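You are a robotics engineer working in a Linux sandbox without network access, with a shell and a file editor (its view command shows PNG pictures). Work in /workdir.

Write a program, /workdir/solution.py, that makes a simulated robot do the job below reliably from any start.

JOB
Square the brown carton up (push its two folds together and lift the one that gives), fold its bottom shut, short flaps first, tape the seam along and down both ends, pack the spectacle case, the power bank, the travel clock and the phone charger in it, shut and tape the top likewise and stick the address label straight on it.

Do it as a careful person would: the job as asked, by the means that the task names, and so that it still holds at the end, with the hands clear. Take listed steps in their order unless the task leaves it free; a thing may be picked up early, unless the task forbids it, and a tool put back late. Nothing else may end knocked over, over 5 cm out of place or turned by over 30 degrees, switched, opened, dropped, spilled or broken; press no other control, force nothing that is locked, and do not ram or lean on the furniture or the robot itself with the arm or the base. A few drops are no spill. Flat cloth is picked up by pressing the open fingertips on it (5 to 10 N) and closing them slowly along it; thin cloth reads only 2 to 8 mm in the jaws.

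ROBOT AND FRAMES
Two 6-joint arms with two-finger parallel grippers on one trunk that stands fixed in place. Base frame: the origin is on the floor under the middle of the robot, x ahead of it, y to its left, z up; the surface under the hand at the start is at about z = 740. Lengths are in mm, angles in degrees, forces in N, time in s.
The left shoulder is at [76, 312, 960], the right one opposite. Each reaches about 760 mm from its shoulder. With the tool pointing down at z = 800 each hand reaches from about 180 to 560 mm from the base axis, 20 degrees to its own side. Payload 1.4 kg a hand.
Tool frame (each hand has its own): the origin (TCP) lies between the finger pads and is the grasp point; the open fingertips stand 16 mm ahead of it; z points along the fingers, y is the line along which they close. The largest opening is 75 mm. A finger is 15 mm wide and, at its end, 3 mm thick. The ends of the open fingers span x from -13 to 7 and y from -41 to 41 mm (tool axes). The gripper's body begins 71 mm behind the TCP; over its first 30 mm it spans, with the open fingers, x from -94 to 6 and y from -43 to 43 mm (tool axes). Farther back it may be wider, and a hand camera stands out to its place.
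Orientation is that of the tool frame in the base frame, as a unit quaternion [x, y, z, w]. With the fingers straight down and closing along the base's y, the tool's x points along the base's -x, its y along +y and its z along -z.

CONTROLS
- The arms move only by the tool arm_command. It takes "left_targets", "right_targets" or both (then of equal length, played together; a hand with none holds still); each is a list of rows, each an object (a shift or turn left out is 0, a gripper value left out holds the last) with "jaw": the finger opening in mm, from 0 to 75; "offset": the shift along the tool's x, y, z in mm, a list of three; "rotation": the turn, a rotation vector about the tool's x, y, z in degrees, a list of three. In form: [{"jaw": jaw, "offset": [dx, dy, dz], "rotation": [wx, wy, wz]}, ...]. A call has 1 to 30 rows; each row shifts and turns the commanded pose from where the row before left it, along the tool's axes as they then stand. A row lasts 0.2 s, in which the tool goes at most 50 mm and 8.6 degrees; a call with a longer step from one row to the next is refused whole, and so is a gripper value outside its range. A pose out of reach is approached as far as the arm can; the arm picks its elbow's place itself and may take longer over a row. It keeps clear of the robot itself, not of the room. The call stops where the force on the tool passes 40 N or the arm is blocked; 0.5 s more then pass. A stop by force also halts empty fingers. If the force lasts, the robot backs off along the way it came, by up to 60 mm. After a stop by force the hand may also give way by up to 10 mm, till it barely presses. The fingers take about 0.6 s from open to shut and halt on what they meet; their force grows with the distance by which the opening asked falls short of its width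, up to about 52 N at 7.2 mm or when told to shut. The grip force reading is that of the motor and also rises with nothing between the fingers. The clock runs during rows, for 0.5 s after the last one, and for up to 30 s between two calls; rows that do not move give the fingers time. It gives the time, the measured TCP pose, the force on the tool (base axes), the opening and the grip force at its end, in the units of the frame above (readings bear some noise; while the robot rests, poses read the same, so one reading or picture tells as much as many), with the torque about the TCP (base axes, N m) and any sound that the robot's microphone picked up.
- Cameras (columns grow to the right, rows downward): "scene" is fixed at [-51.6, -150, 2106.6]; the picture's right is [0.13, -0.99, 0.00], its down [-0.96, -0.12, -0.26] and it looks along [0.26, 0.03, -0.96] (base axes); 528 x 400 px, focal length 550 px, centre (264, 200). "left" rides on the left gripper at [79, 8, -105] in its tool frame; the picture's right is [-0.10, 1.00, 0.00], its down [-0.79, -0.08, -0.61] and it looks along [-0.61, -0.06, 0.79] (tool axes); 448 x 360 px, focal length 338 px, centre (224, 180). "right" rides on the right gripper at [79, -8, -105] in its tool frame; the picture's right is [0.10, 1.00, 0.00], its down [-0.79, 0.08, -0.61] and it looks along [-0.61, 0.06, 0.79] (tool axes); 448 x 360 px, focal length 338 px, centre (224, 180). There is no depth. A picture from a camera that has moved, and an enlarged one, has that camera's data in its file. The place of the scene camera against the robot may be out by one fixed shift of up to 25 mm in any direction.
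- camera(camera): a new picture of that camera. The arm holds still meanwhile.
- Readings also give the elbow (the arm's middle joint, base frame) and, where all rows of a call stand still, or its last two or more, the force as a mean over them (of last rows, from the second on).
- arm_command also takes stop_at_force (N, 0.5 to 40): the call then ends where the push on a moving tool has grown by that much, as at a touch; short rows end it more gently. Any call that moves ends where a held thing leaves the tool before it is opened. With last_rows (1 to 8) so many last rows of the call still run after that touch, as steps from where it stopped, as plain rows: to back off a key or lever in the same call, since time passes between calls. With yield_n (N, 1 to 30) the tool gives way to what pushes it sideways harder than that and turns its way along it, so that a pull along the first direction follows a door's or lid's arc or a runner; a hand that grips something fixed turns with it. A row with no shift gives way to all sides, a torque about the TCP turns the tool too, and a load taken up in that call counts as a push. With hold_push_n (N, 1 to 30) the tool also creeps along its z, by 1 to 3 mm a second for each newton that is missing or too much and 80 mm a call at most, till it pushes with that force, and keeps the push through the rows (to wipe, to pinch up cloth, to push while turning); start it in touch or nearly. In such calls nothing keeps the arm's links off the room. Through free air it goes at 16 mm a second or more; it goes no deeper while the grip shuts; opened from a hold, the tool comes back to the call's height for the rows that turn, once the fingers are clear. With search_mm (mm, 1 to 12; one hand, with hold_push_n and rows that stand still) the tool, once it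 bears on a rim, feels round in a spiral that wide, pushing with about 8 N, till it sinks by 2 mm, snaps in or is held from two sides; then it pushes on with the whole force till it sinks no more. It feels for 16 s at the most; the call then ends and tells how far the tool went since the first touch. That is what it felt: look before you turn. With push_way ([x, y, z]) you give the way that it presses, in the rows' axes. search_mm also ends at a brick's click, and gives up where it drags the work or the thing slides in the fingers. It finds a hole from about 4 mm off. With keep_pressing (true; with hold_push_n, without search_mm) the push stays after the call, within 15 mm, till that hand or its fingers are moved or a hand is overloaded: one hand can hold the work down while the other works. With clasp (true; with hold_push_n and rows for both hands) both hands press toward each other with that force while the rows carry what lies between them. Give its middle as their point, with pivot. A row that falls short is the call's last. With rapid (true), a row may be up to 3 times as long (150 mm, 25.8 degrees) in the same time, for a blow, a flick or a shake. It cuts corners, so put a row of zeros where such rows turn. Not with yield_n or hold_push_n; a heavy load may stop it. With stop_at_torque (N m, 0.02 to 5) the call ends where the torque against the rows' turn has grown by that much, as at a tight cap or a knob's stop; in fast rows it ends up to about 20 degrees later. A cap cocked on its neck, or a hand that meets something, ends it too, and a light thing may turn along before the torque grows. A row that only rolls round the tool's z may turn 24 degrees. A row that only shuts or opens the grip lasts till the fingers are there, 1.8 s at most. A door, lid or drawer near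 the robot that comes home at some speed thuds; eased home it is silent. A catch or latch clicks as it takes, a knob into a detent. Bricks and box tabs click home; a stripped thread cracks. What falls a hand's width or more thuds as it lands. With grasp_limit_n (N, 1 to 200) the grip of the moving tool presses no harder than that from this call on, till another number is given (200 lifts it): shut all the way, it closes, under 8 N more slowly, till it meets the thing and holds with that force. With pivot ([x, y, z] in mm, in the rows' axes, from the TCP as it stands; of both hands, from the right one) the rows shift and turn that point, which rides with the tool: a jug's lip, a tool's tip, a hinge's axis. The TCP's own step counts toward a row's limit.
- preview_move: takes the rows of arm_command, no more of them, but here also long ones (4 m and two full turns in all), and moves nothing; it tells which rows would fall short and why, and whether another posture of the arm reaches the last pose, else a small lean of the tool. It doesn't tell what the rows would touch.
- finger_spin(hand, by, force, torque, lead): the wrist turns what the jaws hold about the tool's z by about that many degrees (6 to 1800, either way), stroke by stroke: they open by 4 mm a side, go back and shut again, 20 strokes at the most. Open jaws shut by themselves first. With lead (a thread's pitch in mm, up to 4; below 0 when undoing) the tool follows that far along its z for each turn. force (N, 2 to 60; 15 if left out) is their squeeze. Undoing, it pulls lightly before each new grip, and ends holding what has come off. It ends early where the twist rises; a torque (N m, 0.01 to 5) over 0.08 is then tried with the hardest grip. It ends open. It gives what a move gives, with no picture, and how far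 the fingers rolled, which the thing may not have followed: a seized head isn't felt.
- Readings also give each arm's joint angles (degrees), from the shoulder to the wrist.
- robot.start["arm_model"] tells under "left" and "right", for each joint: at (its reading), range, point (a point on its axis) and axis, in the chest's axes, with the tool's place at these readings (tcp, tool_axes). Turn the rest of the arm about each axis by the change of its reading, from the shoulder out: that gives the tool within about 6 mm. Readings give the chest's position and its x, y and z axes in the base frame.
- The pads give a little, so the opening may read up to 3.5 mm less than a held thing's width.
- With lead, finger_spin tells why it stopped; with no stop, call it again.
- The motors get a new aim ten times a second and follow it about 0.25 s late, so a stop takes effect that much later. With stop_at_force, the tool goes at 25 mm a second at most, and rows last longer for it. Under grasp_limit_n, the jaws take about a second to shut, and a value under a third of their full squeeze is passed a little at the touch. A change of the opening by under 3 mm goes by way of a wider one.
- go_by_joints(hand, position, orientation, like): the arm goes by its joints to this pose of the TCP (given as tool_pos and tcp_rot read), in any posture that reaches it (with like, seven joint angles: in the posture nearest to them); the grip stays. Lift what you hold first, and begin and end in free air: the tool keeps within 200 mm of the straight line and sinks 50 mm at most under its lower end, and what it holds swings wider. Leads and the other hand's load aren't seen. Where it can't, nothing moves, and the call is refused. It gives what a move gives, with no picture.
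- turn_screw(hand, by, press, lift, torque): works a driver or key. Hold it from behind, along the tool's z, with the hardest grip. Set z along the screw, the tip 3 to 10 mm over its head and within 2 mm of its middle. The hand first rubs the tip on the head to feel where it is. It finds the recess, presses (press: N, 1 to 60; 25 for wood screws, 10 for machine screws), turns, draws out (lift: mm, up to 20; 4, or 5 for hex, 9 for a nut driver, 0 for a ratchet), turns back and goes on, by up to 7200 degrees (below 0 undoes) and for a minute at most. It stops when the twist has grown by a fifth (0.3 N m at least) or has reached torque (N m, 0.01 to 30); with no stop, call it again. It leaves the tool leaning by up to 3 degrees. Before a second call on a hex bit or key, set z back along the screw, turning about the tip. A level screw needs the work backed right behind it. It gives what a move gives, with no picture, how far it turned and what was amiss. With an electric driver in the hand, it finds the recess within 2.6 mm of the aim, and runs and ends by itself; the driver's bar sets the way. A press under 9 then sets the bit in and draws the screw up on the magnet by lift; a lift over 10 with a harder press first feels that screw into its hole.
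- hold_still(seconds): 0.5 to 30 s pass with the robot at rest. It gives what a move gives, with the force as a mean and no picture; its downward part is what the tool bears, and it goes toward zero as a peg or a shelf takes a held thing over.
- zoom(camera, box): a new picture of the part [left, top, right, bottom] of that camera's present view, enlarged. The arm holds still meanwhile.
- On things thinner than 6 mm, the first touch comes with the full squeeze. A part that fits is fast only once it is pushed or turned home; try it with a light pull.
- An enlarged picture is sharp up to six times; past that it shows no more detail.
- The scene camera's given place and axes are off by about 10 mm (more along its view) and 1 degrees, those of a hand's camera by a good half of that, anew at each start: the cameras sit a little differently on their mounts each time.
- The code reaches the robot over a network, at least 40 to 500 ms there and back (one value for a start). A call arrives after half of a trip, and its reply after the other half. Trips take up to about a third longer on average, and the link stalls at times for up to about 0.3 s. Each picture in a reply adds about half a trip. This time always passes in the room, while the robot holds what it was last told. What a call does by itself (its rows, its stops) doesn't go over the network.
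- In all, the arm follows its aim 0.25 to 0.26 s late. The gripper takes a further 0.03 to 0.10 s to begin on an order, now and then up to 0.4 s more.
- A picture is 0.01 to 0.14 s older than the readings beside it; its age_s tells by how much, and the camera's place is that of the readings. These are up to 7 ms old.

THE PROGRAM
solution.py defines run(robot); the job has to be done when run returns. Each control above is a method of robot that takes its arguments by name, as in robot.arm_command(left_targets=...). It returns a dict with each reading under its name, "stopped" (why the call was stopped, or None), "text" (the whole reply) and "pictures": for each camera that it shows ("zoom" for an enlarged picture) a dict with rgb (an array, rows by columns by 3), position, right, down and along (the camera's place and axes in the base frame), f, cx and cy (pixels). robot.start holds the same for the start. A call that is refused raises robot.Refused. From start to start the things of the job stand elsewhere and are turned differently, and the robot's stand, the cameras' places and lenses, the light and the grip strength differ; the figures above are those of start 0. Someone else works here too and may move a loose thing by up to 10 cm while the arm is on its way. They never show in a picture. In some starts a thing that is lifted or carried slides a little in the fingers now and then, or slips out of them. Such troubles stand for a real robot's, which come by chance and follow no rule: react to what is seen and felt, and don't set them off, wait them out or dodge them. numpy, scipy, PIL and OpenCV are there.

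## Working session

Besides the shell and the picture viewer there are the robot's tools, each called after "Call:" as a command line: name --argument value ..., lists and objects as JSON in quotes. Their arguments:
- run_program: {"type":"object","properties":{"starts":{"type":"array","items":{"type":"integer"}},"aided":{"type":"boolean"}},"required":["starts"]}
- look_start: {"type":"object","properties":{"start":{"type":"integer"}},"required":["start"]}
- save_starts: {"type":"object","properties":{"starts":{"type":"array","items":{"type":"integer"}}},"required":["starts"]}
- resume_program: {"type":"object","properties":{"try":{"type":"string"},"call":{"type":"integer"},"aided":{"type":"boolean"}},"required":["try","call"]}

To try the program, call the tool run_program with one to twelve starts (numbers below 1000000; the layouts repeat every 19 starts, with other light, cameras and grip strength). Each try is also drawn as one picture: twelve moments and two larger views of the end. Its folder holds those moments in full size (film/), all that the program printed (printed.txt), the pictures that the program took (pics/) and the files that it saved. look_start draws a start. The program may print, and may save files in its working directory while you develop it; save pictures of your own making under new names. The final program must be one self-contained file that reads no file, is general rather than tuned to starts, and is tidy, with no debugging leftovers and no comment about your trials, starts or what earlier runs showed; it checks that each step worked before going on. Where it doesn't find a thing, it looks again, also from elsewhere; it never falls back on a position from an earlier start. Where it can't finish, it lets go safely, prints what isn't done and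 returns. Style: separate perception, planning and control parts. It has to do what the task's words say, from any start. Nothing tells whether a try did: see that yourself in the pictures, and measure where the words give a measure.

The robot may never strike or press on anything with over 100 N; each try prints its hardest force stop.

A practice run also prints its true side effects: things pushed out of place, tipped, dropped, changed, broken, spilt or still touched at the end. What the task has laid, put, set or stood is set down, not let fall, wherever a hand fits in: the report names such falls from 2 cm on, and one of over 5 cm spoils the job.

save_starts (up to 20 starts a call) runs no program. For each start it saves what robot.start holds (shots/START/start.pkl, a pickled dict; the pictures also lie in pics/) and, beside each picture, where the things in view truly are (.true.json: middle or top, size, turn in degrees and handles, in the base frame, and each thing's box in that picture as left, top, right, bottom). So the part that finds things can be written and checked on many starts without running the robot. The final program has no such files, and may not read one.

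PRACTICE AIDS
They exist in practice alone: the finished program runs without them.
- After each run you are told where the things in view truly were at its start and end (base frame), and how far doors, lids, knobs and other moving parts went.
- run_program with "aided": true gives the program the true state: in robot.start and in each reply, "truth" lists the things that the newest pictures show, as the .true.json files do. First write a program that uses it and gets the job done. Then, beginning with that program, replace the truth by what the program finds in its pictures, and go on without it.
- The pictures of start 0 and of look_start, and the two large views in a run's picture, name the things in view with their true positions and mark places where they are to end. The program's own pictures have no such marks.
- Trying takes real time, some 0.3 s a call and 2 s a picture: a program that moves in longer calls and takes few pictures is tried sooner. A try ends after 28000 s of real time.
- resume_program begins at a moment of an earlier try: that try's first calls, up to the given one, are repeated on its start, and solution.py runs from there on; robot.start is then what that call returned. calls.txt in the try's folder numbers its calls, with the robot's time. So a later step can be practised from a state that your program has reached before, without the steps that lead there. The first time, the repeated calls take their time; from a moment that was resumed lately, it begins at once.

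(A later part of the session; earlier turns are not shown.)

Call:
run_program --starts '[100,101,102,103,104,105,106,107,108,109,110,111]'

```text
start 100: the program ran to its end; ended at 1601 s after 659 calls; force stops 0; side effects: none; picture: runs/109_start100/film.png
truly, at the start (base frame, mm): spectacle case middle [461.0, 238.0, 757.0], turned -118.0 degrees; brown carton inside top [375.0, -224.0, 818.0], turned -105.0 degrees; power bank middle [452.0, 32.0, 751.0], turned -114.0 degrees; travel clock middle [332.0, 158.0, 753.0], turned 22.0 degrees; phone charger middle [466.0, 133.0, 754.0], turned -9.0 degrees; address label middle [606.0, 150.0, 815.0], turned -81.0 degrees; brown carton left bottom flap middle [345.0, -180.0, 748.0], turned to 0.0 degrees (shut 90.0, open 0.0); brown carton front bottom flap middle [332.0, -212.0, 742.0], turned to 0.0 degrees (shut 90.0, open 0.0); brown carton left wall middle [427.0, -202.0, 748.0], turned to 2.0 degrees (shut 90.0, open 0.0); brown carton back bottom flap middle [292.0, -357.0, 751.0], turned to 0.0 degrees (shut 90.0, open 0.0); brown carton back wall middle [378.0, -381.0, 751.0], turned to 178.0 degrees (shut 90.0, open 0.0); brown carton left top flap middle [509.0, -225.0, 748.0], turned to 0.0 degrees (shut 90.0, open 0.0); brown carton front top flap middle [503.0, -260.0, 742.0], turned to 0.0 degrees (shut 90.0, open 0.0); brown carton back top flap middle [463.0, -404.0, 751.0], turned to 0.0 degrees (shut 90.0, open 0.0); carton leaflet middle [657.0, -279.0, 883.0], turned -90.0 degrees
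truly, at the end (base frame, mm): brown carton middle [497.0, -131.0, 792.0], turned -89.0 degrees; address label middle [389.0, -117.0, 845.0], turned -178.0 degrees; brown carton right top flap middle [421.0, -205.0, 837.0], turned to 92.9 degrees (shut 90.0, open 0.0); brown carton right wall middle [422.0, -243.0, 792.0], turned to 90.1 degrees (shut 90.0, open 0.0); brown carton back top flap middle [381.0, -132.0, 843.0], turned to 90.3 degrees (shut 90.0, open 0.0); brown carton back wall middle [343.0, -132.0, 792.0], turned to 89.9 degrees (shut 90.0, open 0.0); brown carton front top flap middle [459.0, -131.0, 843.0], turned to 90.2 degrees (shut 90.0, open 0.0); brown carton left top flap middle [419.0, -58.0, 839.0], turned to 90.0 degrees (shut 90.0, open 0.0); carton leaflet middle [659.0, -280.0, 883.0], turned -90.0 degrees; red tape gun middle [540.0, -602.0, 769.0], turned 1.0 degrees
truly, parts that move: brown carton left bottom flap turns from 90 (shut) to 0 (open) degrees: 0 at the start, 0 to 156.4 on the way, 89.7 at the end; brown carton front bottom flap turns from 90 (shut) to 0 (open) degrees: 0 at the start, 0 to 90.6 on the way, 90 at the end; brown carton left wall turns from 90 (shut) to 0 (open) degrees: 2 at the start, 2 to 135 on the way, 90.1 at the end; brown carton back bottom flap turns from 90 (shut) to 0 (open) degrees: 0 at the start, 0 to 90.6 on the way, 90 at the end; brown carton back wall turns from 90 (shut) to 0 (open) degrees: 178 at the start, 45 to 178 on the way, 89.9 at the end; brown carton left top flap turns from 90 (shut) to 0 (open) degrees: 0 at the start, 0 to 138.6 on the way, 90 at the end; brown carton front top flap turns from 90 (shut) to 0 (open) degrees: 0 at the start, -2.2 to 90.5 on the way, 90.2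 at the end; brown carton back top flap turns from 90 (shut) to 0 (open) degrees: 0 at the start, -0.7 to 90.5 on the way, 90.3 at the end
The carton is packed, taped and labelled.

start 101: the program ran to its end; ended at 1640 s after 629 calls; force stops 0; side effects: none; picture: runs/109_start101/film.png
truly, at the start (base frame, mm): brown carton middle [440.0, -145.0, 742.0], turned -90.0 degrees; spectacle case middle [343.0, 205.0, 757.0], turned -122.0 degrees; brown carton inside top [395.0, -145.0, 818.0], turned -90.0 degrees; power bank middle [301.0, 35.0, 751.0], turned -4.0 degrees; travel clock middle [444.0, 99.0, 753.0], turned -10.0 degrees; phone charger middle [460.0, 14.0, 754.0], turned -93.0 degrees; address label middle [610.0, 120.0, 815.0], turned -90.0 degrees; brown carton left bottom flap middle [355.0, -110.0, 748.0], turned to 0.0 degrees (shut 90.0, open 0.0); brown carton front bottom flap middle [351.0, -145.0, 742.0], turned to 0.0 degrees (shut 90.0, open 0.0); brown carton left wall middle [440.0, -110.0, 748.0], turned to 2.0 degrees (shut 90.0, open 0.0); brown carton back bottom flap middle [351.0, -295.0, 751.0], turned to 0.0 degrees (shut 90.0, open 0.0); brown carton right bottom flap middle [355.0, -330.0, 744.0], turned to -0.0 degrees (shut 90.0, open 0.0); brown carton back wall middle [440.0, -295.0, 751.0], turned to 178.0 degrees (shut 90.0, open 0.0); brown carton left top flap middle [525.0, -110.0, 748.0], turned to 0.0 degrees (shut 90.0, open 0.0); brown carton front top flap middle [529.0, -145.0, 742.0], turned to 0.0 degrees (shut 90.0, open 0.0); brown carton right wall middle [440.0, -330.0, 744.0], turned to 2.0 degrees (shut 90.0, open 0.0)
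truly, at the end (base frame, mm): brown carton middle [492.0, -120.0, 792.0], turned -89.0 degrees; address label middle [385.0, -112.0, 845.0], turned -179.0 degrees; brown carton right top flap middle [417.0, -195.0, 839.0], turned to 90.0 degrees (shut 90.0, open 0.0); brown carton right wall middle [417.0, -233.0, 792.0], turned to 90.1 degrees (shut 90.0, open 0.0); brown carton back top flap middle [377.0, -122.0, 843.0], turned to 90.3 degrees (shut 90.0, open 0.0); brown carton back wall middle [338.0, -122.0, 792.0], turned to 89.9 degrees (shut 90.0, open 0.0); brown carton front top flap middle [454.0, -121.0, 843.0], turned to 90.1 degrees (shut 90.0, open 0.0); red tape gun middle [489.0, -543.0, 769.0], turned 8.0 degrees; brown carton left top flap middle [414.0, -47.0, 839.0], turned to 90.0 degrees (shut 90.0, open 0.0)
truly, parts that move: brown carton left bottom flap turns from 90 (shut) to 0 (open) degrees: 0 at the start, 0 to 156.4 on the way, 89.7 at the end; brown carton front bottom flap turns from 90 (shut) to 0 (open) degrees: 0 at the start, 0 to 90.6 on the way, 90 at the end; brown carton left wall turns from 90 (shut) to 0 (open) degrees: 2 at the start, 2 to 135 on the way, 90.1 at the end; brown carton back bottom flap turns from 90 (shut) to 0 (open) degrees: 0 at the start, 0 to 90.6 on the way, 90 at the end; brown carton right bottom flap turns from 90 (shut) to 0 (open) degrees: -0 at the start, -0 to 154.9 on the way, 89.7 at the end; brown carton back wall turns from 90 (shut) to 0 (open) degrees: 178 at the start, 45 to 178 on the way, 89.9 at the end; brown carton left top flap turns from 90 (shut) to 0 (open) degrees: 0 at the start, 0 to 138.6 on the way, 90 at the end; brown carton front top flap turns from 90 (shut) to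 0 (open) degrees: 0 at the start, -2.6 to 90.3 on the way, 90.1 at the end
The carton is packed, taped and labelled.

start 102: the program ran to its end; ended at 1528 s after 638 calls; force stops 0; side effects: none; picture: runs/109_start102/film.png
truly, at the start (base frame, mm): brown carton middle [340.0, -195.0, 742.0], turned -90.0 degrees; spectacle case middle [423.0, 201.0, 757.0], turned 80.0 degrees; brown carton inside top [295.0, -195.0, 818.0], turned -90.0 degrees; power bank middle [218.0, 106.0, 751.0], turned 9.0 degrees; travel clock middle [421.0, -15.0, 753.0], turned -11.0 degrees; phone charger middle [285.0, 221.0, 754.0], turned 159.0 degrees; address label middle [510.0, 70.0, 815.0], turned -90.0 degrees; brown carton left wall middle [340.0, -160.0, 748.0], turned to 2.0 degrees (shut 90.0, open 0.0); brown carton front bottom flap middle [251.0, -195.0, 742.0], turned to 0.0 degrees (shut 90.0, open 0.0); brown carton left bottom flap middle [255.0, -160.0, 748.0], turned to 0.0 degrees (shut 90.0, open 0.0); brown carton back wall middle [340.0, -345.0, 751.0], turned to 178.0 degrees (shut 90.0, open 0.0); brown carton left top flap middle [425.0, -160.0, 748.0], turned to 0.0 degrees (shut 90.0, open 0.0); brown carton front top flap middle [429.0, -195.0, 742.0], turned to 0.0 degrees (shut 90.0, open 0.0); brown carton back bottom flap middle [251.0, -345.0, 751.0], turned to 0.0 degrees (shut 90.0, open 0.0); brown carton back top flap middle [429.0, -345.0, 751.0], turned to 0.0 degrees (shut 90.0, open 0.0); carton leaflet middle [568.0, -260.0, 883.0], turned -90.0 degrees
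truly, at the end (base frame, mm): brown carton middle [477.0, -124.0, 792.0], turned -90.0 degrees; address label middle [373.0, -118.0, 845.0], turned -180.0 degrees; brown carton right top flap middle [401.0, -198.0, 837.0], turned to 93.0 degrees (shut 90.0, open 0.0); brown carton right wall middle [401.0, -236.0, 792.0], turned to 89.9 degrees (shut 90.0, open 0.0); brown carton back top flap middle [361.0, -125.0, 843.0], turned to 90.3 degrees (shut 90.0, open 0.0); brown carton back wall middle [323.0, -125.0, 792.0], turned to 90.1 degrees (shut 90.0, open 0.0); red tape gun middle [379.0, -592.0, 769.0], turned 5.0 degrees; brown carton front top flap middle [439.0, -124.0, 843.0], turned to 90.3 degrees (shut 90.0, open 0.0); carton leaflet middle [568.0, -260.0, 883.0], turned -90.0 degrees; brown carton left top flap middle [399.0, -51.0, 839.0], turned to 90.1 degrees (shut 90.0, open 0.0); brown carton left wall middle [399.0, -13.0, 792.0], turned to 89.9 degrees (shut 90.0, open 0.0)
truly, parts that move: brown carton left wall turns from 90 (shut) to 0 (open) degrees: 2 at the start, 2 to 135.1 on the way, 89.9 at the end; brown carton front bottom flap turns from 90 (shut) to 0 (open) degrees: 0 at the start, 0 to 90.7 on the way, 90 at the end; brown carton left bottom flap turns from 90 (shut) to 0 (open) degrees: 0 at the start, 0 to 154.6 on the way, 89.7 at the end; brown carton back wall turns from 90 (shut) to 0 (open) degrees: 178 at the start, 45 to 178 on the way, 90.1 at the end; brown carton left top flap turns from 90 (shut) to 0 (open) degrees: 0 at the start, 0 to 138.5 on the way, 90.1 at the end; brown carton front top flap turns from 90 (shut) to 0 (open) degrees: 0 at the start, -1.8 to 90.5 on the way, 90.3 at the end; brown carton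 back bottom flap turns from 90 (shut) to 0 (open) degrees: 0 at the start, 0 to 90.7 on the way, 90 at the end; brown carton back top flap turns from 90 (shut) to 0 (open) degrees: 0 at the start, -1 to 90.5 on the way, 90.3 at the end
The carton is packed, taped and labelled.

start 103: the program ran to its end; ended at 1680 s after 697 calls; force stops 0; side effects: none; picture: runs/109_start103/film.png
truly, at the start (base frame, mm): brown carton middle [340.0, -145.0, 742.0], turned -90.0 degrees; spectacle case middle [257.0, 113.0, 757.0], turned -76.0 degrees; brown carton inside top [295.0, -145.0, 818.0], turned -90.0 degrees; power bank middle [233.0, 20.0, 751.0], turned 99.0 degrees; travel clock middle [477.0, 247.0, 753.0], turned -108.0 degrees; phone charger middle [394.0, 265.0, 754.0], turned -91.0 degrees; address label middle [510.0, 120.0, 815.0], turned -90.0 degrees; brown carton left bottom flap middle [255.0, -110.0, 748.0], turned to 0.0 degrees (shut 90.0, open 0.0); brown carton front bottom flap middle [251.0, -145.0, 742.0], turned to 0.0 degrees (shut 90.0, open 0.0); brown carton left wall middle [340.0, -110.0, 748.0], turned to 2.0 degrees (shut 90.0, open 0.0); brown carton back bottom flap middle [251.0, -295.0, 751.0], turned to 0.0 degrees (shut 90.0, open 0.0); brown carton back wall middle [340.0, -295.0, 751.0], turned to 178.0 degrees (shut 90.0, open 0.0); brown carton left top flap middle [425.0, -110.0, 748.0], turned to 0.0 degrees (shut 90.0, open 0.0); brown carton front top flap middle [429.0, -145.0, 742.0], turned to 0.0 degrees (shut 90.0, open 0.0); brown carton right bottom flap middle [255.0, -330.0, 744.0], turned to -0.0 degrees (shut 90.0, open 0.0); brown carton right wall middle [340.0, -330.0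, 744.0], turned to 2.0 degrees (shut 90.0, open 0.0)
truly, at the end (base frame, mm): brown carton middle [484.0, -120.0, 792.0], turned -90.0 degrees; address label middle [378.0, -110.0, 845.0], turned -180.0 degrees; brown carton right top flap middle [407.0, -195.0, 839.0], turned to 90.0 degrees (shut 90.0, open 0.0); brown carton right wall middle [407.0, -233.0, 792.0], turned to 89.3 degrees (shut 90.0, open 0.0); red tape gun middle [385.0, -544.0, 769.0], turned 6.0 degrees; brown carton back top flap middle [368.0, -122.0, 843.0], turned to 90.3 degrees (shut 90.0, open 0.0); brown carton back wall middle [330.0, -122.0, 792.0], turned to 90.7 degrees (shut 90.0, open 0.0); brown carton front top flap middle [445.0, -121.0, 843.0], turned to 90.2 degrees (shut 90.0, open 0.0); carton leaflet middle [569.0, -210.0, 883.0], turned -90.0 degrees; brown carton left top flap middle [407.0, -48.0, 839.0], turned to 90.0 degrees (shut 90.0, open 0.0); label feeder middle [536.0, 120.0, 777.0], turned -90.0 degrees
truly, parts that move: brown carton left bottom flap turns from 90 (shut) to 0 (open) degrees: 0 at the start, 0 to 157.5 on the way, 89.7 at the end; brown carton front bottom flap turns from 90 (shut) to 0 (open) degrees: 0 at the start, -0.2 to 90.5 on the way, 90 at the end; brown carton left wall turns from 90 (shut) to 0 (open) degrees: 2 at the start, 2 to 135 on the way, 89.3 at the end; brown carton back bottom flap turns from 90 (shut) to 0 (open) degrees: 0 at the start, 0 to 90.5 on the way, 90 at the end; brown carton back wall turns from 90 (shut) to 0 (open) degrees: 178 at the start, 45 to 178 on the way, 90.7 at the end; brown carton left top flap turns from 90 (shut) to 0 (open) degrees: 0 at the start, 0 to 138.7 on the way, 90 at the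 end; brown carton front top flap turns from 90 (shut) to 0 (open) degrees: 0 at the start, -2.7 to 90.3 on the way, 90.2 at the end; brown carton right bottom flap turns from 90 (shut) to 0 (open) degrees: -0 at the start, -0 to 153.5 on the way, 89.7 at the end
Setback: stopped in row 1 (left hand): the arm was blocked (hand on something outside); the commanded pose is now the measured one
The carton is packed, taped and labelled.

start 104: the program ran to its end; ended at 1812 s after 692 calls; force stops 0; side effects: none; picture: runs/109_start104/film.png
truly, at the start (base frame, mm): spectacle case middle [219.0, 194.0, 757.0], turned 149.0 degrees; brown carton inside top [295.0, -145.0, 818.0], turned -90.0 degrees; power bank middle [363.0, 45.0, 751.0], turned 102.0 degrees; travel clock middle [380.0, 220.0, 753.0], turned 115.0 degrees; phone charger middle [497.0, 243.0, 754.0], turned 21.0 degrees; address label middle [510.0, 120.0, 815.0], turned -90.0 degrees; brown carton left wall middle [340.0, -110.0, 748.0], turned to 2.0 degrees (shut 90.0, open 0.0); brown carton left bottom flap middle [255.0, -110.0, 748.0], turned to 0.0 degrees (shut 90.0, open 0.0); brown carton front bottom flap middle [251.0, -145.0, 742.0], turned to 0.0 degrees (shut 90.0, open 0.0); brown carton left top flap middle [425.0, -110.0, 748.0], turned to 0.0 degrees (shut 90.0, open 0.0); brown carton front top flap middle [429.0, -145.0, 742.0], turned to 0.0 degrees (shut 90.0, open 0.0); brown carton back wall middle [340.0, -295.0, 751.0], turned to 178.0 degrees (shut 90.0, open 0.0); brown carton back bottom flap middle [251.0, -295.0, 751.0], turned to 0.0 degrees (shut 90.0, open 0.0); carton leaflet middle [569.0, -210.0, 883.0], turned -90.0 degrees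; brown carton back top flap middle [429.0, -295.0, 751.0], turned to 0.0 degrees (shut 90.0, open 0.0); brown carton right wall middle [340.0, -330.0, 744.0], turned to 2.0 degrees (shut 90.0, open 0.0)
truly, at the end (base frame, mm): brown carton middle [483.0, -126.0, 792.0], turned -90.0 degrees; address label middle [372.0, -117.0, 845.0], turned 180.0 degrees; brown carton right top flap middle [407.0, -200.0, 839.0], turned to 89.9 degrees (shut 90.0, open 0.0); brown carton right wall middle [407.0, -238.0, 792.0], turned to 89.9 degrees (shut 90.0, open 0.0); brown carton back top flap middle [368.0, -127.0, 843.0], turned to 90.2 degrees (shut 90.0, open 0.0); red tape gun middle [381.0, -544.0, 769.0], turned 5.0 degrees; brown carton back wall middle [330.0, -127.0, 792.0], turned to 90.1 degrees (shut 90.0, open 0.0); brown carton front top flap middle [445.0, -126.0, 843.0], turned to 90.1 degrees (shut 90.0, open 0.0); carton leaflet middle [569.0, -210.0, 883.0], turned -90.0 degrees; brown carton left top flap middle [406.0, -53.0, 839.0], turned to 89.9 degrees (shut 90.0, open 0.0); label feeder middle [536.0, 120.0, 777.0], turned -90.0 degrees
truly, parts that move: brown carton left wall turns from 90 (shut) to 0 (open) degrees: 2 at the start, 2 to 135 on the way, 89.9 at the end; brown carton left bottom flap turns from 90 (shut) to 0 (open) degrees: 0 at the start, 0 to 157.8 on the way, 89.7 at the end; brown carton front bottom flap turns from 90 (shut) to 0 (open) degrees: 0 at the start, -0.1 to 90.7 on the way, 90 at the end; brown carton left top flap turns from 90 (shut) to 0 (open) degrees: 0 at the start, 0 to 138.6 on the way, 89.9 at the end; brown carton front top flap turns from 90 (shut) to 0 (open) degrees: 0 at the start, -1.2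 to 90.3 on the way, 90.1 at the end; brown carton back wall turns from 90 (shut) to 0 (open) degrees: 178 at the start, 45 to 178 on the way, 90.1 at the end; brown carton back bottom flap turns from 90 (shut) to 0 (open) degrees: 0 at the start, 0 to 90.6 on the way, 90 at the end; brown carton back top flap turns from 90 (shut) to 0 (open) degrees: 0 at the start, -1.1 to 90.3 on the way, 90.2 at the end
Setback: stopped in row 4 (left hand): the held thing left the tool; the commanded pose is now the measured one
The carton is packed, taped and labelled.

start 105: the program ran to its end; ended at 1556 s after 666 calls; force stops 0; side effects: none; picture: runs/109_start105/film.png
truly, at the start (base frame, mm): brown carton middle [300.0, -230.0, 742.0], turned -88.0 degrees; spectacle case middle [283.0, 146.0, 757.0], turned 116.0 degrees; brown carton inside top [255.0, -232.0, 818.0], turned -88.0 degrees; power bank middle [271.0, -17.0, 751.0], turned -13.0 degrees; travel clock middle [429.0, -52.0, 753.0], turned -176.0 degrees; phone charger middle [440.0, 164.0, 754.0], turned -82.0 degrees; address label middle [521.0, 60.0, 815.0], turned -94.0 degrees; brown carton left wall middle [298.0, -195.0, 748.0], turned to 2.0 degrees (shut 90.0, open 0.0); brown carton left top flap middle [383.0, -192.0, 748.0], turned to 0.0 degrees (shut 90.0, open 0.0); brown carton left bottom flap middle [213.0, -199.0, 748.0], turned to 0.0 degrees (shut 90.0, open 0.0); brown carton front top flap middle [388.0, -227.0, 742.0], turned to 0.0 degrees (shut 90.0, open 0.0); brown carton front bottom flap middle [211.0, -234.0, 742.0], turned to 0.0 degrees (shut 90.0, open 0.0); brown carton back wall middle [306.0, -380.0, 751.0], turned to 178.0 degrees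 (shut 90.0, open 0.0); brown carton back top flap middle [394.0, -377.0, 751.0], turned to 0.0 degrees (shut 90.0, open 0.0); brown carton back bottom flap middle [217.0, -384.0, 751.0], turned to 0.0 degrees (shut 90.0, open 0.0); carton leaflet middle [564.0, -310.0, 883.0], turned -91.0 degrees
truly, at the end (base frame, mm): brown carton middle [474.0, -124.0, 792.0], turned -89.0 degrees; address label middle [367.0, -125.0, 845.0], turned -179.0 degrees; brown carton right top flap middle [398.0, -198.0, 839.0], turned to 90.0 degrees (shut 90.0, open 0.0); brown carton right wall middle [398.0, -237.0, 792.0], turned to 89.8 degrees (shut 90.0, open 0.0); brown carton back top flap middle [358.0, -125.0, 843.0], turned to 90.3 degrees (shut 90.0, open 0.0); brown carton back wall middle [320.0, -126.0, 792.0], turned to 90.2 degrees (shut 90.0, open 0.0); carton leaflet middle [564.0, -310.0, 883.0], turned -91.0 degrees; brown carton front top flap middle [435.0, -124.0, 843.0], turned to 90.1 degrees (shut 90.0, open 0.0); brown carton left top flap middle [396.0, -51.0, 839.0], turned to 90.0 degrees (shut 90.0, open 0.0); red tape gun middle [447.0, -666.0, 769.0], turned -8.0 degrees
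truly, parts that move: brown carton left wall turns from 90 (shut) to 0 (open) degrees: 2 at the start, 2 to 135.1 on the way, 89.8 at the end; brown carton left top flap turns from 90 (shut) to 0 (open) degrees: 0 at the start, 0 to 138.6 on the way, 90 at the end; brown carton left bottom flap turns from 90 (shut) to 0 (open) degrees: 0 at the start, 0 to 155.5 on the way, 89.7 at the end; brown carton front top flap turns from 90 (shut) to 0 (open) degrees: 0 at the start, -1.8 to 90.3 on the way, 90.1 at the end; brown carton front bottom flap turns from 90 (shut) to 0 (open) degrees: 0 at the start, 0 to 90.6 on the way, 90 at the end; brown carton back wall turns from 90 (shut) to 0 (open) degrees: 178 at the start, 45 to 178 on the way, 90.2 at the end; brown carton back top flap turns from 90 (shut) to 0 (open) degrees: 0 at the start, -0.8 to 90.3 on the way, 90.3 at the end; brown carton back bottom flap turns from 90 (shut) to 0 (open) degrees: 0 at the start, 0 to 90.6 on the way, 90 at the end
The carton is packed, taped and labelled.

start 106: the program ran to its end; ended at 1744 s after 737 calls; force stops 0; side effects: none; picture: runs/109_start106/film.png
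truly, at the start (base frame, mm): brown carton middle [331.0, -158.0, 742.0], turned -103.0 degrees; spectacle case middle [265.0, 74.0, 757.0], turned 6.0 degrees; brown carton inside top [287.0, -148.0, 818.0], turned -103.0 degrees; power bank middle [397.0, 42.0, 751.0], turned -171.0 degrees; travel clock middle [344.0, 295.0, 753.0], turned 117.0 degrees; phone charger middle [354.0, 175.0, 754.0], turned -98.0 degrees; address label middle [510.0, 137.0, 815.0], turned -122.0 degrees; brown carton left wall middle [338.0, -123.0, 748.0], turned to 2.0 degrees (shut 90.0, open 0.0); brown carton left top flap middle [421.0, -142.0, 748.0], turned to 0.0 degrees (shut 90.0, open 0.0); brown carton front top flap middle [417.0, -177.0, 742.0], turned to 0.0 degrees (shut 90.0, open 0.0); brown carton left bottom flap middle [256.0, -105.0, 748.0], turned to 0.0 degrees (shut 90.0, open 0.0); brown carton front bottom flap middle [244.0, -138.0, 742.0], turned to 0.0 degrees (shut 90.0, open 0.0); carton leaflet middle [561.0, -260.0, 883.0], turned -88.0 degrees; brown carton back wall middle [298.0, -304.0, 751.0], turned to 178.0 degrees (shut 90.0, open 0.0); brown carton back top flap middle [384.0, -323.0, 751.0], turned to 0.0 degrees (shut 90.0, open 0.0); brown carton back bottom flap middle [211.0, -284.0, 751.0], turned to 0.0 degrees (shut 90.0, open 0.0)
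truly, at the end (base frame, mm): brown carton middle [465.0, -120.0, 792.0], turned -89.0 degrees; address label middle [357.0, -116.0, 845.0], turned -179.0 degrees; brown carton right top flap middle [390.0, -196.0, 837.0], turned to 92.9 degrees (shut 90.0, open 0.0); brown carton right wall middle [391.0, -235.0, 792.0], turned to 89.3 degrees (shut 90.0, open 0.0); brown carton back top flap middle [350.0, -124.0, 843.0], turned to 90.3 degrees (shut 90.0, open 0.0); brown carton back wall middle [312.0, -125.0, 792.0], turned to 90.7 degrees (shut 90.0, open 0.0); brown carton front top flap middle [427.0, -121.0, 843.0], turned to 90.2 degrees (shut 90.0, open 0.0); carton leaflet middle [561.0, -260.0, 883.0], turned -88.0 degrees; red tape gun middle [406.0, -582.0, 769.0], turned -12.0 degrees; brown carton left top flap middle [387.0, -49.0, 839.0], turned to 90.0 degrees (shut 90.0, open 0.0); label feeder middle [532.0, 123.0, 777.0], turned -122.0 degrees; brown carton left wall middle [386.0, -11.0, 792.0], turned to 89.3 degrees (shut 90.0, open 0.0)
truly, parts that move: brown carton left wall turns from 90 (shut) to 0 (open) degrees: 2 at the start, 2 to 135 on the way, 89.3 at the end; brown carton left top flap turns from 90 (shut) to 0 (open) degrees: 0 at the start, 0 to 138.6 on the way, 90 at the end; brown carton front top flap turns from 90 (shut) to 0 (open) degrees: 0 at the start, -3.7 to 90.4 on the way, 90.2 at the end; brown carton left bottom flap turns from 90 (shut) to 0 (open) degrees: 0 at the start, 0 to 153.5 on the way, 89.7 at the end; brown carton front bottom flap turns from 90 (shut) to 0 (open) degrees: 0 at the start, 0 to 90.7 on the way, 90 at the end; brown carton back wall turns from 90 (shut) to 0 (open) degrees: 178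 at the start, 45 to 178 on the way, 90.7 at the end; brown carton back top flap turns from 90 (shut) to 0 (open) degrees: 0 at the start, 0 to 90.5 on the way, 90.3 at the end; brown carton back bottom flap turns from 90 (shut) to 0 (open) degrees: 0 at the start, 0 to 90.6 on the way, 90 at the end
Setback: stopped in row 4 (left hand): the held thing left the tool; the commanded pose is now the measured one
Setback: the spectacle case does not go down into its place
Setback: stopped in row 4 (right hand): the held thing left the tool; the commanded pose is now the measured one
The carton is packed, taped and labelled.

start 107: the program ran to its end; ended at 1639 s after 732 calls; force stops 0; side effects: none; picture: runs/109_start107/film.png
truly, at the start (base frame, mm): brown carton middle [490.0, -195.0, 742.0], turned -90.0 degrees; spectacle case middle [369.0, 173.0, 757.0], turned 14.0 degrees; brown carton inside top [445.0, -195.0, 818.0], turned -90.0 degrees; power bank middle [445.0, 24.0, 751.0], turned 100.0 degrees; travel clock middle [546.0, 218.0, 753.0], turned -15.0 degrees; phone charger middle [571.0, 114.0, 754.0], turned 31.0 degrees; address label middle [660.0, 70.0, 815.0], turned -90.0 degrees; brown carton left bottom flap middle [405.0, -160.0, 748.0], turned to 0.0 degrees (shut 90.0, open 0.0); brown carton front bottom flap middle [401.0, -195.0, 742.0], turned to 0.0 degrees (shut 90.0, open 0.0); brown carton left wall middle [490.0, -160.0, 748.0], turned to 2.0 degrees (shut 90.0, open 0.0); brown carton back bottom flap middle [401.0, -345.0, 751.0], turned to 0.0 degrees (shut 90.0, open 0.0); brown carton back wall middle [490.0, -345.0, 751.0], turned to 178.0 degrees (shut 90.0, open 0.0); brown carton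 left top flap middle [575.0, -160.0, 748.0], turned to 0.0 degrees (shut 90.0, open 0.0); brown carton front top flap middle [579.0, -195.0, 742.0], turned to 0.0 degrees (shut 90.0, open 0.0); brown carton back top flap middle [579.0, -345.0, 751.0], turned to 0.0 degrees (shut 90.0, open 0.0); carton leaflet middle [718.0, -260.0, 883.0], turned -90.0 degrees
truly, at the end (base frame, mm): brown carton middle [502.0, -120.0, 792.0], turned -88.0 degrees; address label middle [393.0, -116.0, 845.0], turned -178.0 degrees; brown carton right top flap middle [428.0, -196.0, 837.0], turned to 92.8 degrees (shut 90.0, open 0.0); brown carton right wall middle [429.0, -234.0, 792.0], turned to 90.3 degrees (shut 90.0, open 0.0); brown carton back top flap middle [386.0, -123.0, 843.0], turned to 90.3 degrees (shut 90.0, open 0.0); brown carton back wall middle [348.0, -124.0, 792.0], turned to 89.7 degrees (shut 90.0, open 0.0); brown carton front top flap middle [463.0, -121.0, 843.0], turned to 90.3 degrees (shut 90.0, open 0.0); brown carton left top flap middle [422.0, -48.0, 839.0], turned to 90.0 degrees (shut 90.0, open 0.0); red tape gun middle [533.0, -594.0, 769.0], turned 9.0 degrees
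truly, parts that move: brown carton left bottom flap turns from 90 (shut) to 0 (open) degrees: 0 at the start, 0 to 157.1 on the way, 89.7 at the end; brown carton front bottom flap turns from 90 (shut) to 0 (open) degrees: 0 at the start, 0 to 90.7 on the way, 90 at the end; brown carton left wall turns from 90 (shut) to 0 (open) degrees: 2 at the start, 2 to 135 on the way, 90.3 at the end; brown carton back bottom flap turns from 90 (shut) to 0 (open) degrees: 0 at the start, 0 to 90.5 on the way, 90 at the end; brown carton back wall turns from 90 (shut) to 0 (open) degrees: 178 at the start, 45 to 178 on the way, 89.7 at the end; brown carton left top flap turns from 90 (shut) to 0 (open) degrees: 0 at the start, 0 to 138.5 on the way, 90 at the end; brown carton front top flap turns from 90 (shut) to 0 (open) degrees: 0 at the start, -3.2 to 90.5 on the way, 90.3 at the end; brown carton back top flap turns from 90 (shut) to 0 (open) degrees: 0 at the start, 0 to 90.5 on the way, 90.3 at the end
Setback: the fold did not give
Setback: the fingers slid off the fold
Setback: stopped in row 4 (right hand): the held thing left the tool; the commanded pose is now the measured one
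The carton is packed, taped and labelled.

start 108: the program ran to its end; ended at 1721 s after 795 calls; force stops 1, the hardest at 40 N; side effects: lost gun on the floor; picture: runs/109_start108/film.png
truly, at the start (base frame, mm): spectacle case middle [377.0, 145.0, 757.0], turned -88.0 degrees; brown carton inside top [420.0, -214.0, 818.0], turned -90.0 degrees; power bank middle [359.0, -1.0, 751.0], turned -166.0 degrees; travel clock middle [492.0, 5.0, 753.0], turned 170.0 degrees; phone charger middle [503.0, 162.0, 754.0], turned -113.0 degrees; address label middle [608.0, 130.0, 815.0], turned -71.0 degrees; brown carton left bottom flap middle [379.0, -179.0, 748.0], turned to 0.0 degrees (shut 90.0, open 0.0); brown carton front bottom flap middle [376.0, -215.0, 742.0], turned to 0.0 degrees (shut 90.0, open 0.0); brown carton back bottom flap middle [377.0, -364.0, 751.0], turned to 0.0 degrees (shut 90.0, open 0.0); brown carton left wall middle [464.0, -179.0, 748.0], turned to 2.0 degrees (shut 90.0, open 0.0); brown carton right bottom flap middle [381.0, -400.0, 744.0], turned to -0.0 degrees (shut 90.0, open 0.0); brown carton back wall middle [466.0, -364.0, 751.0], turned to 178.0 degrees (shut 90.0, open 0.0); brown carton right wall middle [466.0, -399.0, 744.0], turned to 2.0 degrees (shut 90.0, open 0.0); brown carton left top flap middle [549.0, -178.0, 748.0], turned to 0.0 degrees (shut 90.0, open 0.0); brown carton front top flap middle [553.0, -213.0, 742.0], turned to 0.0 degrees (shut 90.0, open 0.0); brown carton back top flap middle [554.0, -363.0, 751.0], turned to 0.0 degrees (shut 90.0, open 0.0)
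truly, at the end (base frame, mm): address label middle [608.0, 130.0, 815.0], turned -71.0 degrees; brown carton right top flap middle [411.0, -206.0, 839.0], turned to 89.9 degrees (shut 90.0, open 0.0); brown carton right wall middle [412.0, -244.0, 792.0], turned to 89.9 degrees (shut 90.0, open 0.0); brown carton back top flap middle [372.0, -133.0, 843.0], turned to 90.2 degrees (shut 90.0, open 0.0); brown carton back wall middle [333.0, -134.0, 792.0], turned to 90.1 degrees (shut 90.0, open 0.0); brown carton front top flap middle [449.0, -132.0, 843.0], turned to 90.2 degrees (shut 90.0, open 0.0)
truly, parts that move: brown carton left bottom flap turns from 90 (shut) to 0 (open) degrees: 0 at the start, 0 to 158 on the way, 89.7 at the end; brown carton front bottom flap turns from 90 (shut) to 0 (open) degrees: 0 at the start, 0 to 90.7 on the way, 90 at the end; brown carton back bottom flap turns from 90 (shut) to 0 (open) degrees: 0 at the start, 0 to 90.6 on the way, 90 at the end; brown carton left wall turns from 90 (shut) to 0 (open) degrees: 2 at the start, 2 to 135 on the way, 89.9 at the end; brown carton right bottom flap turns from 90 (shut) to 0 (open) degrees: -0 at the start, -0 to 155.7 on the way, 89.7 at the end; brown carton back wall turns from 90 (shut) to 0 (open) degrees: 178 at the start, 45 to 178 on the way, 90.1 at the end; brown carton right wall turns from 90 (shut) to 0 (open) degrees: 2 at the start, 2 to 135 on the way, 89.9 at the end; brown carton left top flap turns from 90 (shut) to 0 (open) degrees: 0 at the start, 0 to 138.6 on the way, 89.9 at the end
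Setback: stopped in row 5 (right hand): the force on the tool passed its limit at 40 N (the readings are from after the stop); the commanded pose is now the measured one
Setback: stopped in row 4 (right hand): the held thing left the tool; the commanded pose is now the measured one
Setback: the right arm cannot take the pose that is needed
Setback: the right arm cannot take the pose that is needed
Setback: the right arm cannot take the pose that is needed
Setback: the right arm cannot take the pose that is needed
Setback: the right arm cannot take the pose that is needed
Setback: the right arm cannot take the pose that is needed
Stopped, as the right arm cannot take the pose that is needed. Not done: taping the top, taking the label, sticking the label on, laying the tape gun back, checking the label, taking the hands clear.

start 109: the program ran to its end; ended at 1738 s after 684 calls; force stops 0; side effects: none; picture: runs/109_start109/film.png
truly, at the start (base frame, mm): brown carton middle [305.0, -81.0, 742.0], turned -86.0 degrees; spectacle case middle [244.0, 323.0, 757.0], turned -154.0 degrees; brown carton inside top [260.0, -84.0, 818.0], turned -86.0 degrees; power bank middle [243.0, 127.0, 751.0], turned 67.0 degrees; travel clock middle [343.0, 134.0, 753.0], turned -175.0 degrees; phone charger middle [366.0, 260.0, 754.0], turned 108.0 degrees; address label middle [472.0, 150.0, 815.0], turned -80.0 degrees; brown carton left wall middle [303.0, -46.0, 748.0], turned to 2.0 degrees (shut 90.0, open 0.0); brown carton front top flap middle [393.0, -75.0, 742.0], turned to 0.0 degrees (shut 90.0, open 0.0); brown carton left top flap middle [387.0, -40.0, 748.0], turned to 0.0 degrees (shut 90.0, open 0.0); brown carton back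 wall middle [314.0, -230.0, 751.0], turned to 178.0 degrees (shut 90.0, open 0.0); brown carton left bottom flap middle [218.0, -51.0, 748.0], turned to 0.0 degrees (shut 90.0, open 0.0); brown carton back top flap middle [403.0, -225.0, 751.0], turned to 0.0 degrees (shut 90.0, open 0.0); label feeder middle [498.0, 154.0, 777.0], turned -80.0 degrees; brown carton back bottom flap middle [226.0, -236.0, 751.0], turned to 0.0 degrees (shut 90.0, open 0.0); brown carton right wall middle [317.0, -266.0, 744.0], turned to 2.0 degrees (shut 90.0, open 0.0)
truly, at the end (base frame, mm): brown carton middle [475.0, -121.0, 792.0], turned -90.0 degrees; address label middle [370.0, -115.0, 845.0], turned 179.0 degrees; brown carton right top flap middle [397.0, -195.0, 837.0], turned to 92.8 degrees (shut 90.0, open 0.0); brown carton right wall middle [397.0, -233.0, 792.0], turned to 89.4 degrees (shut 90.0, open 0.0); red tape gun middle [413.0, -473.0, 769.0], turned 5.0 degrees; brown carton back top flap middle [360.0, -122.0, 843.0], turned to 90.3 degrees (shut 90.0, open 0.0); brown carton back wall middle [321.0, -122.0, 792.0], turned to 90.6 degrees (shut 90.0, open 0.0); brown carton front top flap middle [437.0, -121.0, 843.0], turned to 90.3 degrees (shut 90.0, open 0.0); brown carton left top flap middle [399.0, -48.0, 839.0], turned to 90.0 degrees (shut 90.0, open 0.0); carton leaflet middle [563.0, -166.0, 883.0], turned -87.0 degrees; label feeder middle [497.0, 154.0, 777.0], turned -80.0 degrees
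truly, parts that move: brown carton left wall turns from 90 (shut) to 0 (open) degrees: 2 at the start, 2 to 135.1 on the way, 89.4 at the end; brown carton front top flap turns from 90 (shut) to 0 (open) degrees: 0 at the start, -1.4 to 90.5 on the way, 90.3 at the end; brown carton left top flap turns from 90 (shut) to 0 (open) degrees: 0 at the start, 0 to 138.5 on the way, 90 at the end; brown carton back wall turns from 90 (shut) to 0 (open) degrees: 178 at the start, 45 to 178 on the way, 90.6 at the end; brown carton left bottom flap turns from 90 (shut) to 0 (open) degrees: 0 at the start, 0 to 154.2 on the way, 89.7 at the end; brown carton back top flap turns from 90 (shut) to 0 (open) degrees: 0 at the start, -10.4 to 90.5 on the way, 90.3 at the end; brown carton back bottom flap turns from 90 (shut) to 0 (open) degrees: 0 at the start, 0 to 90.6 on the way, 90 at the end; brown carton right wall turns from 90 (shut) to 0 (open) degrees: 2 at the start, 2 to 135.1 on the way, 89.4 at the end
Setback: stopped in row 4 (left hand): the held thing left the tool; the commanded pose is now the measured one
The carton is packed, taped and labelled.

start 110: the program ran to its end; ended at 1988 s after 738 calls; force stops 0; side effects: none; picture: runs/109_start110/film.png
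truly, at the start (base frame, mm): brown carton middle [340.0, -245.0, 742.0], turned -90.0 degrees; spectacle case middle [285.0, 133.0, 757.0], turned -29.0 degrees; brown carton inside top [295.0, -245.0, 818.0], turned -90.0 degrees; power bank middle [253.0, -72.0, 751.0], turned -87.0 degrees; travel clock middle [400.0, -81.0, 753.0], turned 34.0 degrees; phone charger middle [400.0, 153.0, 754.0], turned 34.0 degrees; address label middle [510.0, 20.0, 815.0], turned -90.0 degrees; brown carton left wall middle [340.0, -210.0, 748.0], turned to 2.0 degrees (shut 90.0, open 0.0); brown carton left bottom flap middle [255.0, -210.0, 748.0], turned to 0.0 degrees (shut 90.0, open 0.0); brown carton front bottom flap middle [251.0, -245.0, 742.0], turned to 0.0 degrees (shut 90.0, open 0.0); brown carton left top flap middle [425.0, -210.0, 748.0], turned to 0.0 degrees (shut 90.0, open 0.0); brown carton front top flap middle [429.0, -245.0, 742.0], turned to 0.0 degrees (shut 90.0, open 0.0); brown carton back wall middle [340.0, -395.0, 751.0], turned to 178.0 degrees (shut 90.0, open 0.0); brown carton back bottom flap middle [251.0, -395.0, 751.0], turned to 0.0 degrees (shut 90.0, open 0.0); carton leaflet middle [568.0, -310.0, 883.0], turned -90.0 degrees; brown carton back top flap middle [429.0, -395.0, 751.0], turned to 0.0 degrees (shut 90.0, open 0.0)
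truly, at the end (base frame, mm): brown carton middle [467.0, -143.0, 792.0], turned -88.0 degrees; address label middle [365.0, -134.0, 846.0], turned -178.0 degrees; brown carton right top flap middle [392.0, -219.0, 837.0], turned to 93.1 degrees (shut 90.0, open 0.0); brown carton right wall middle [393.0, -257.0, 792.0], turned to 89.9 degrees (shut 90.0, open 0.0); brown carton back top flap middle [351.0, -147.0, 843.0], turned to 90.3 degrees (shut 90.0, open 0.0); brown carton back wall middle [313.0, -148.0, 792.0], turned to 90.1 degrees (shut 90.0, open 0.0); brown carton front top flap middle [428.0, -144.0, 843.0], turned to 90.3 degrees (shut 90.0, open 0.0); carton leaflet middle [568.0, -310.0, 883.0], turned -90.0 degrees; brown carton left top flap middle [388.0, -72.0, 839.0], turned to 90.1 degrees (shut 90.0, open 0.0); red tape gun middle [391.0, -644.0, 769.0], turned 6.0 degrees; brown carton left wall middle [387.0, -34.0, 792.0], turned to 89.9 degrees (shut 90.0, open 0.0)
truly, parts that move: brown carton left wall turns from 90 (shut) to 0 (open) degrees: 2 at the start, 2 to 135.1 on the way, 89.9 at the end; brown carton left bottom flap turns from 90 (shut) to 0 (open) degrees: 0 at the start, 0 to 158 on the way, 89.7 at the end; brown carton front bottom flap turns from 90 (shut) to 0 (open) degrees: 0 at the start, -0.1 to 90.7 on the way, 90 at the end; brown carton left top flap turns from 90 (shut) to 0 (open) degrees: 0 at the start, 0 to 138.5 on the way, 90.1 at the end; brown carton front top flap turns from 90 (shut) to 0 (open) degrees: 0 at the start, -1.4 to 90.5 on the way, 90.3 at the end; brown carton back wall turns from 90 (shut) to 0 (open) degrees: 178 at the start, 45 to 178 on the way, 90.1 at the end; brown carton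 back bottom flap turns from 90 (shut) to 0 (open) degrees: 0 at the start, 0 to 90.7 on the way, 90 at the end; brown carton back top flap turns from 90 (shut) to 0 (open) degrees: 0 at the start, -2.3 to 90.5 on the way, 90.3 at the end
Setback: an arm fell short of its way
Setback: the right arm finds no free way
Setback: the right arm finds no free way
Setback: the right arm finds no free way
The carton is packed, taped and labelled.

start 111: the program ran to its end; ended at 1658 s after 655 calls; force stops 0; side effects: none; picture: runs/109_start111/film.png
truly, at the start (base frame, mm): spectacle case middle [288.0, 232.0, 757.0], turned 174.0 degrees; brown carton inside top [295.0, -195.0, 818.0], turned -90.0 degrees; power bank middle [216.0, 51.0, 751.0], turned 1.0 degrees; travel clock middle [511.0, 181.0, 753.0], turned -37.0 degrees; phone charger middle [401.0, 166.0, 754.0], turned -56.0 degrees; address label middle [510.0, 70.0, 815.0], turned -90.0 degrees; brown carton left wall middle [340.0, -160.0, 748.0], turned to 2.0 degrees (shut 90.0, open 0.0); brown carton left top flap middle [425.0, -160.0, 748.0], turned to 0.0 degrees (shut 90.0, open 0.0); brown carton left bottom flap middle [255.0, -160.0, 748.0], turned to 0.0 degrees (shut 90.0, open 0.0); brown carton front top flap middle [429.0, -195.0, 742.0], turned to 0.0 degrees (shut 90.0, open 0.0); brown carton front bottom flap middle [251.0, -195.0, 742.0], turned to 0.0 degrees (shut 90.0, open 0.0); brown carton back wall middle [340.0, -345.0, 751.0], turned to 178.0 degrees (shut 90.0, open 0.0); carton leaflet middle [568.0, -260.0, 883.0], turned -90.0 degrees; brown carton back top flap middle [429.0, -345.0, 751.0], turned to 0.0 degrees (shut 90.0, open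 0.0); brown carton back bottom flap middle [251.0, -345.0, 751.0], turned to 0.0 degrees (shut 90.0, open 0.0); brown carton right wall middle [340.0, -380.0, 744.0], turned to 2.0 degrees (shut 90.0, open 0.0)
truly, at the end (base frame, mm): brown carton middle [480.0, -118.0, 792.0], turned -89.0 degrees; address label middle [377.0, -125.0, 845.0], turned -179.0 degrees; brown carton right top flap middle [404.0, -193.0, 839.0], turned to 90.0 degrees (shut 90.0, open 0.0); brown carton right wall middle [405.0, -231.0, 792.0], turned to 89.5 degrees (shut 90.0, open 0.0); brown carton back top flap middle [365.0, -120.0, 843.0], turned to 90.3 degrees (shut 90.0, open 0.0); brown carton back wall middle [327.0, -121.0, 792.0], turned to 90.5 degrees (shut 90.0, open 0.0); red tape gun middle [385.0, -590.0, 769.0], turned 5.0 degrees; brown carton front top flap middle [442.0, -118.0, 843.0], turned to 90.2 degrees (shut 90.0, open 0.0); carton leaflet middle [568.0, -260.0, 883.0], turned -90.0 degrees; brown carton left top flap middle [403.0, -46.0, 839.0], turned to 90.0 degrees (shut 90.0, open 0.0)
truly, parts that move: brown carton left wall turns from 90 (shut) to 0 (open) degrees: 2 at the start, 2 to 135 on the way, 89.5 at the end; brown carton left top flap turns from 90 (shut) to 0 (open) degrees: 0 at the start, 0 to 138.7 on the way, 90 at the end; brown carton left bottom flap turns from 90 (shut) to 0 (open) degrees: 0 at the start, 0 to 155.7 on the way, 89.7 at the end; brown carton front top flap turns from 90 (shut) to 0 (open) degrees: 0 at the start, -2.5 to 90.3 on the way, 90.2 at the end; brown carton front bottom flap turns from 90 (shut) to 0 (open) degrees: 0 at the start, -0.1 to 90.5 on the way, 90 at the end; brown carton back wall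 turns from 90 (shut) to 0 (open) degrees: 178 at the start, 45 to 178 on the way, 90.5 at the end; brown carton back top flap turns from 90 (shut) to 0 (open) degrees: 0 at the start, -0.5 to 90.3 on the way, 90.3 at the end; brown carton back bottom flap turns from 90 (shut) to 0 (open) degrees: 0 at the start, 0 to 90.5 on the way, 90 at the end
The carton is packed, taped and labelled.
```

View /workdir/runs/109_start108/film.png

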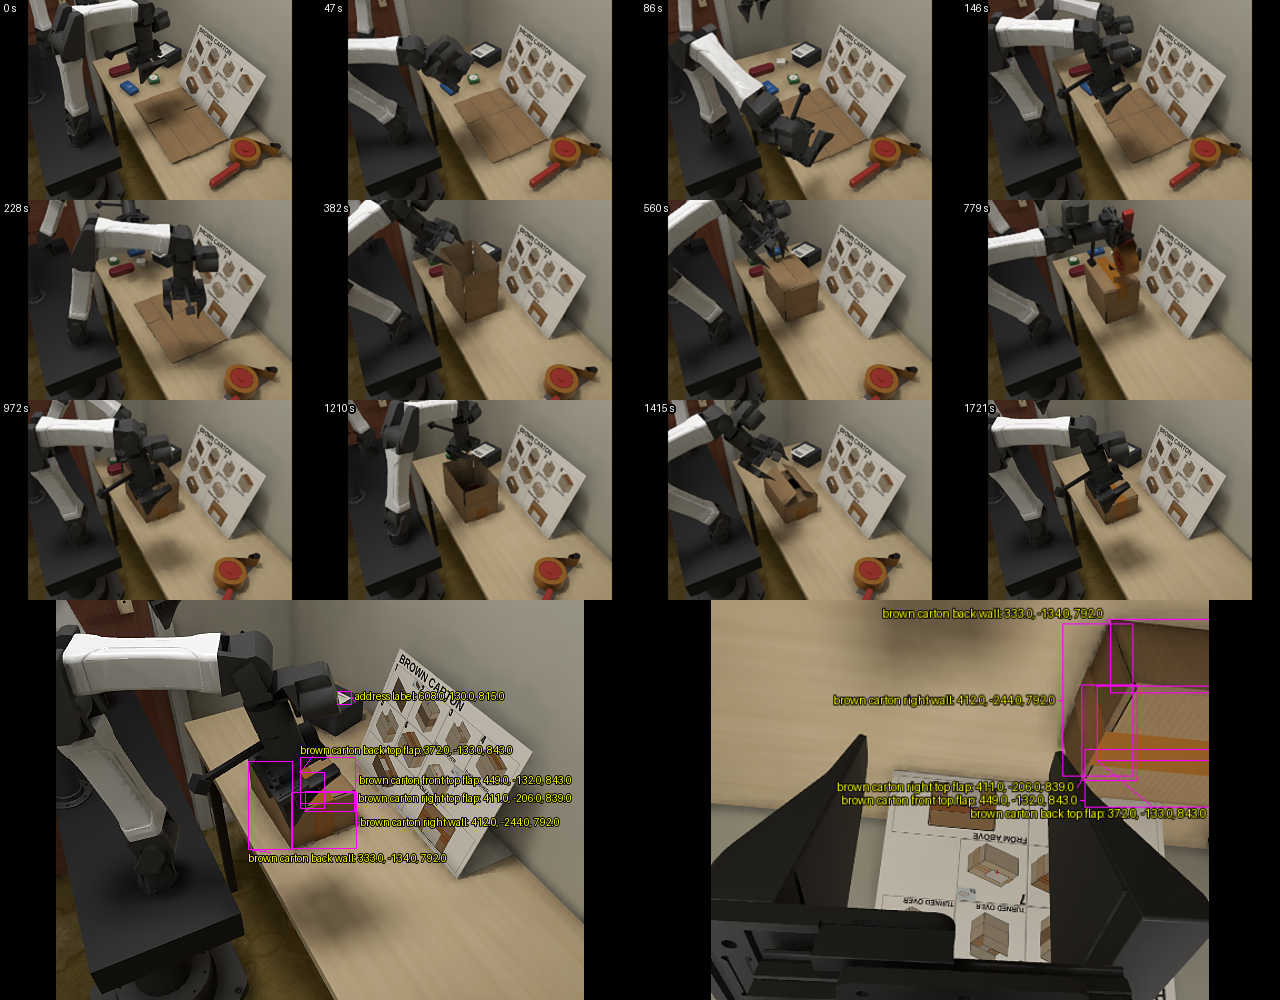

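```bash
cd /workdir; ls runs/109_start108 runs/109_start108/film; grep -n -i "stop" runs/109_start108/calls.txt | head; sed -n 1,3p runs/109_start108/calls.txt | cut -c1-300; ls runs/109_start108/pics | tail -80 | grep png | tr '\n' ' '
```

```text
runs/109_start108:
calls.txt
film
film.png
pics
printed.txt
solution.py

runs/109_start108/film:
00_0s.png
01_47s.png
02_86s.png
03_146s.png
04_228s.png
05_382s.png
06_560s.png
07_779s.png
08_972s.png
09_1210s.png
10_1415s.png
11_1721s.png
1 1.0 s go_by_joints
2 1.8 s go_by_joints
3 5.0 s arm_command
776_left.png 777_right.png 780_left.png 781_right.png 784_left.png 785_right.png 788_left.png 789_right.png 792_left.png 793_right.png 796_left.png 797_right.png 800_left.png 801_right.png 804_left.png 805_right.png 808_left.png 809_right.png 812_left.png 813_right.png 817_left.png 818_right.png 823_left.png 824_right.png 827_left.png 828_right.png 831_left.png 832_right.png 835_left.png 836_right.png 840_left.png 841_right.png 844_left.png 845_right.png 848_left.png 849_right.png 853_left.png 854_right.png 857_left.png 858_right.png 
```

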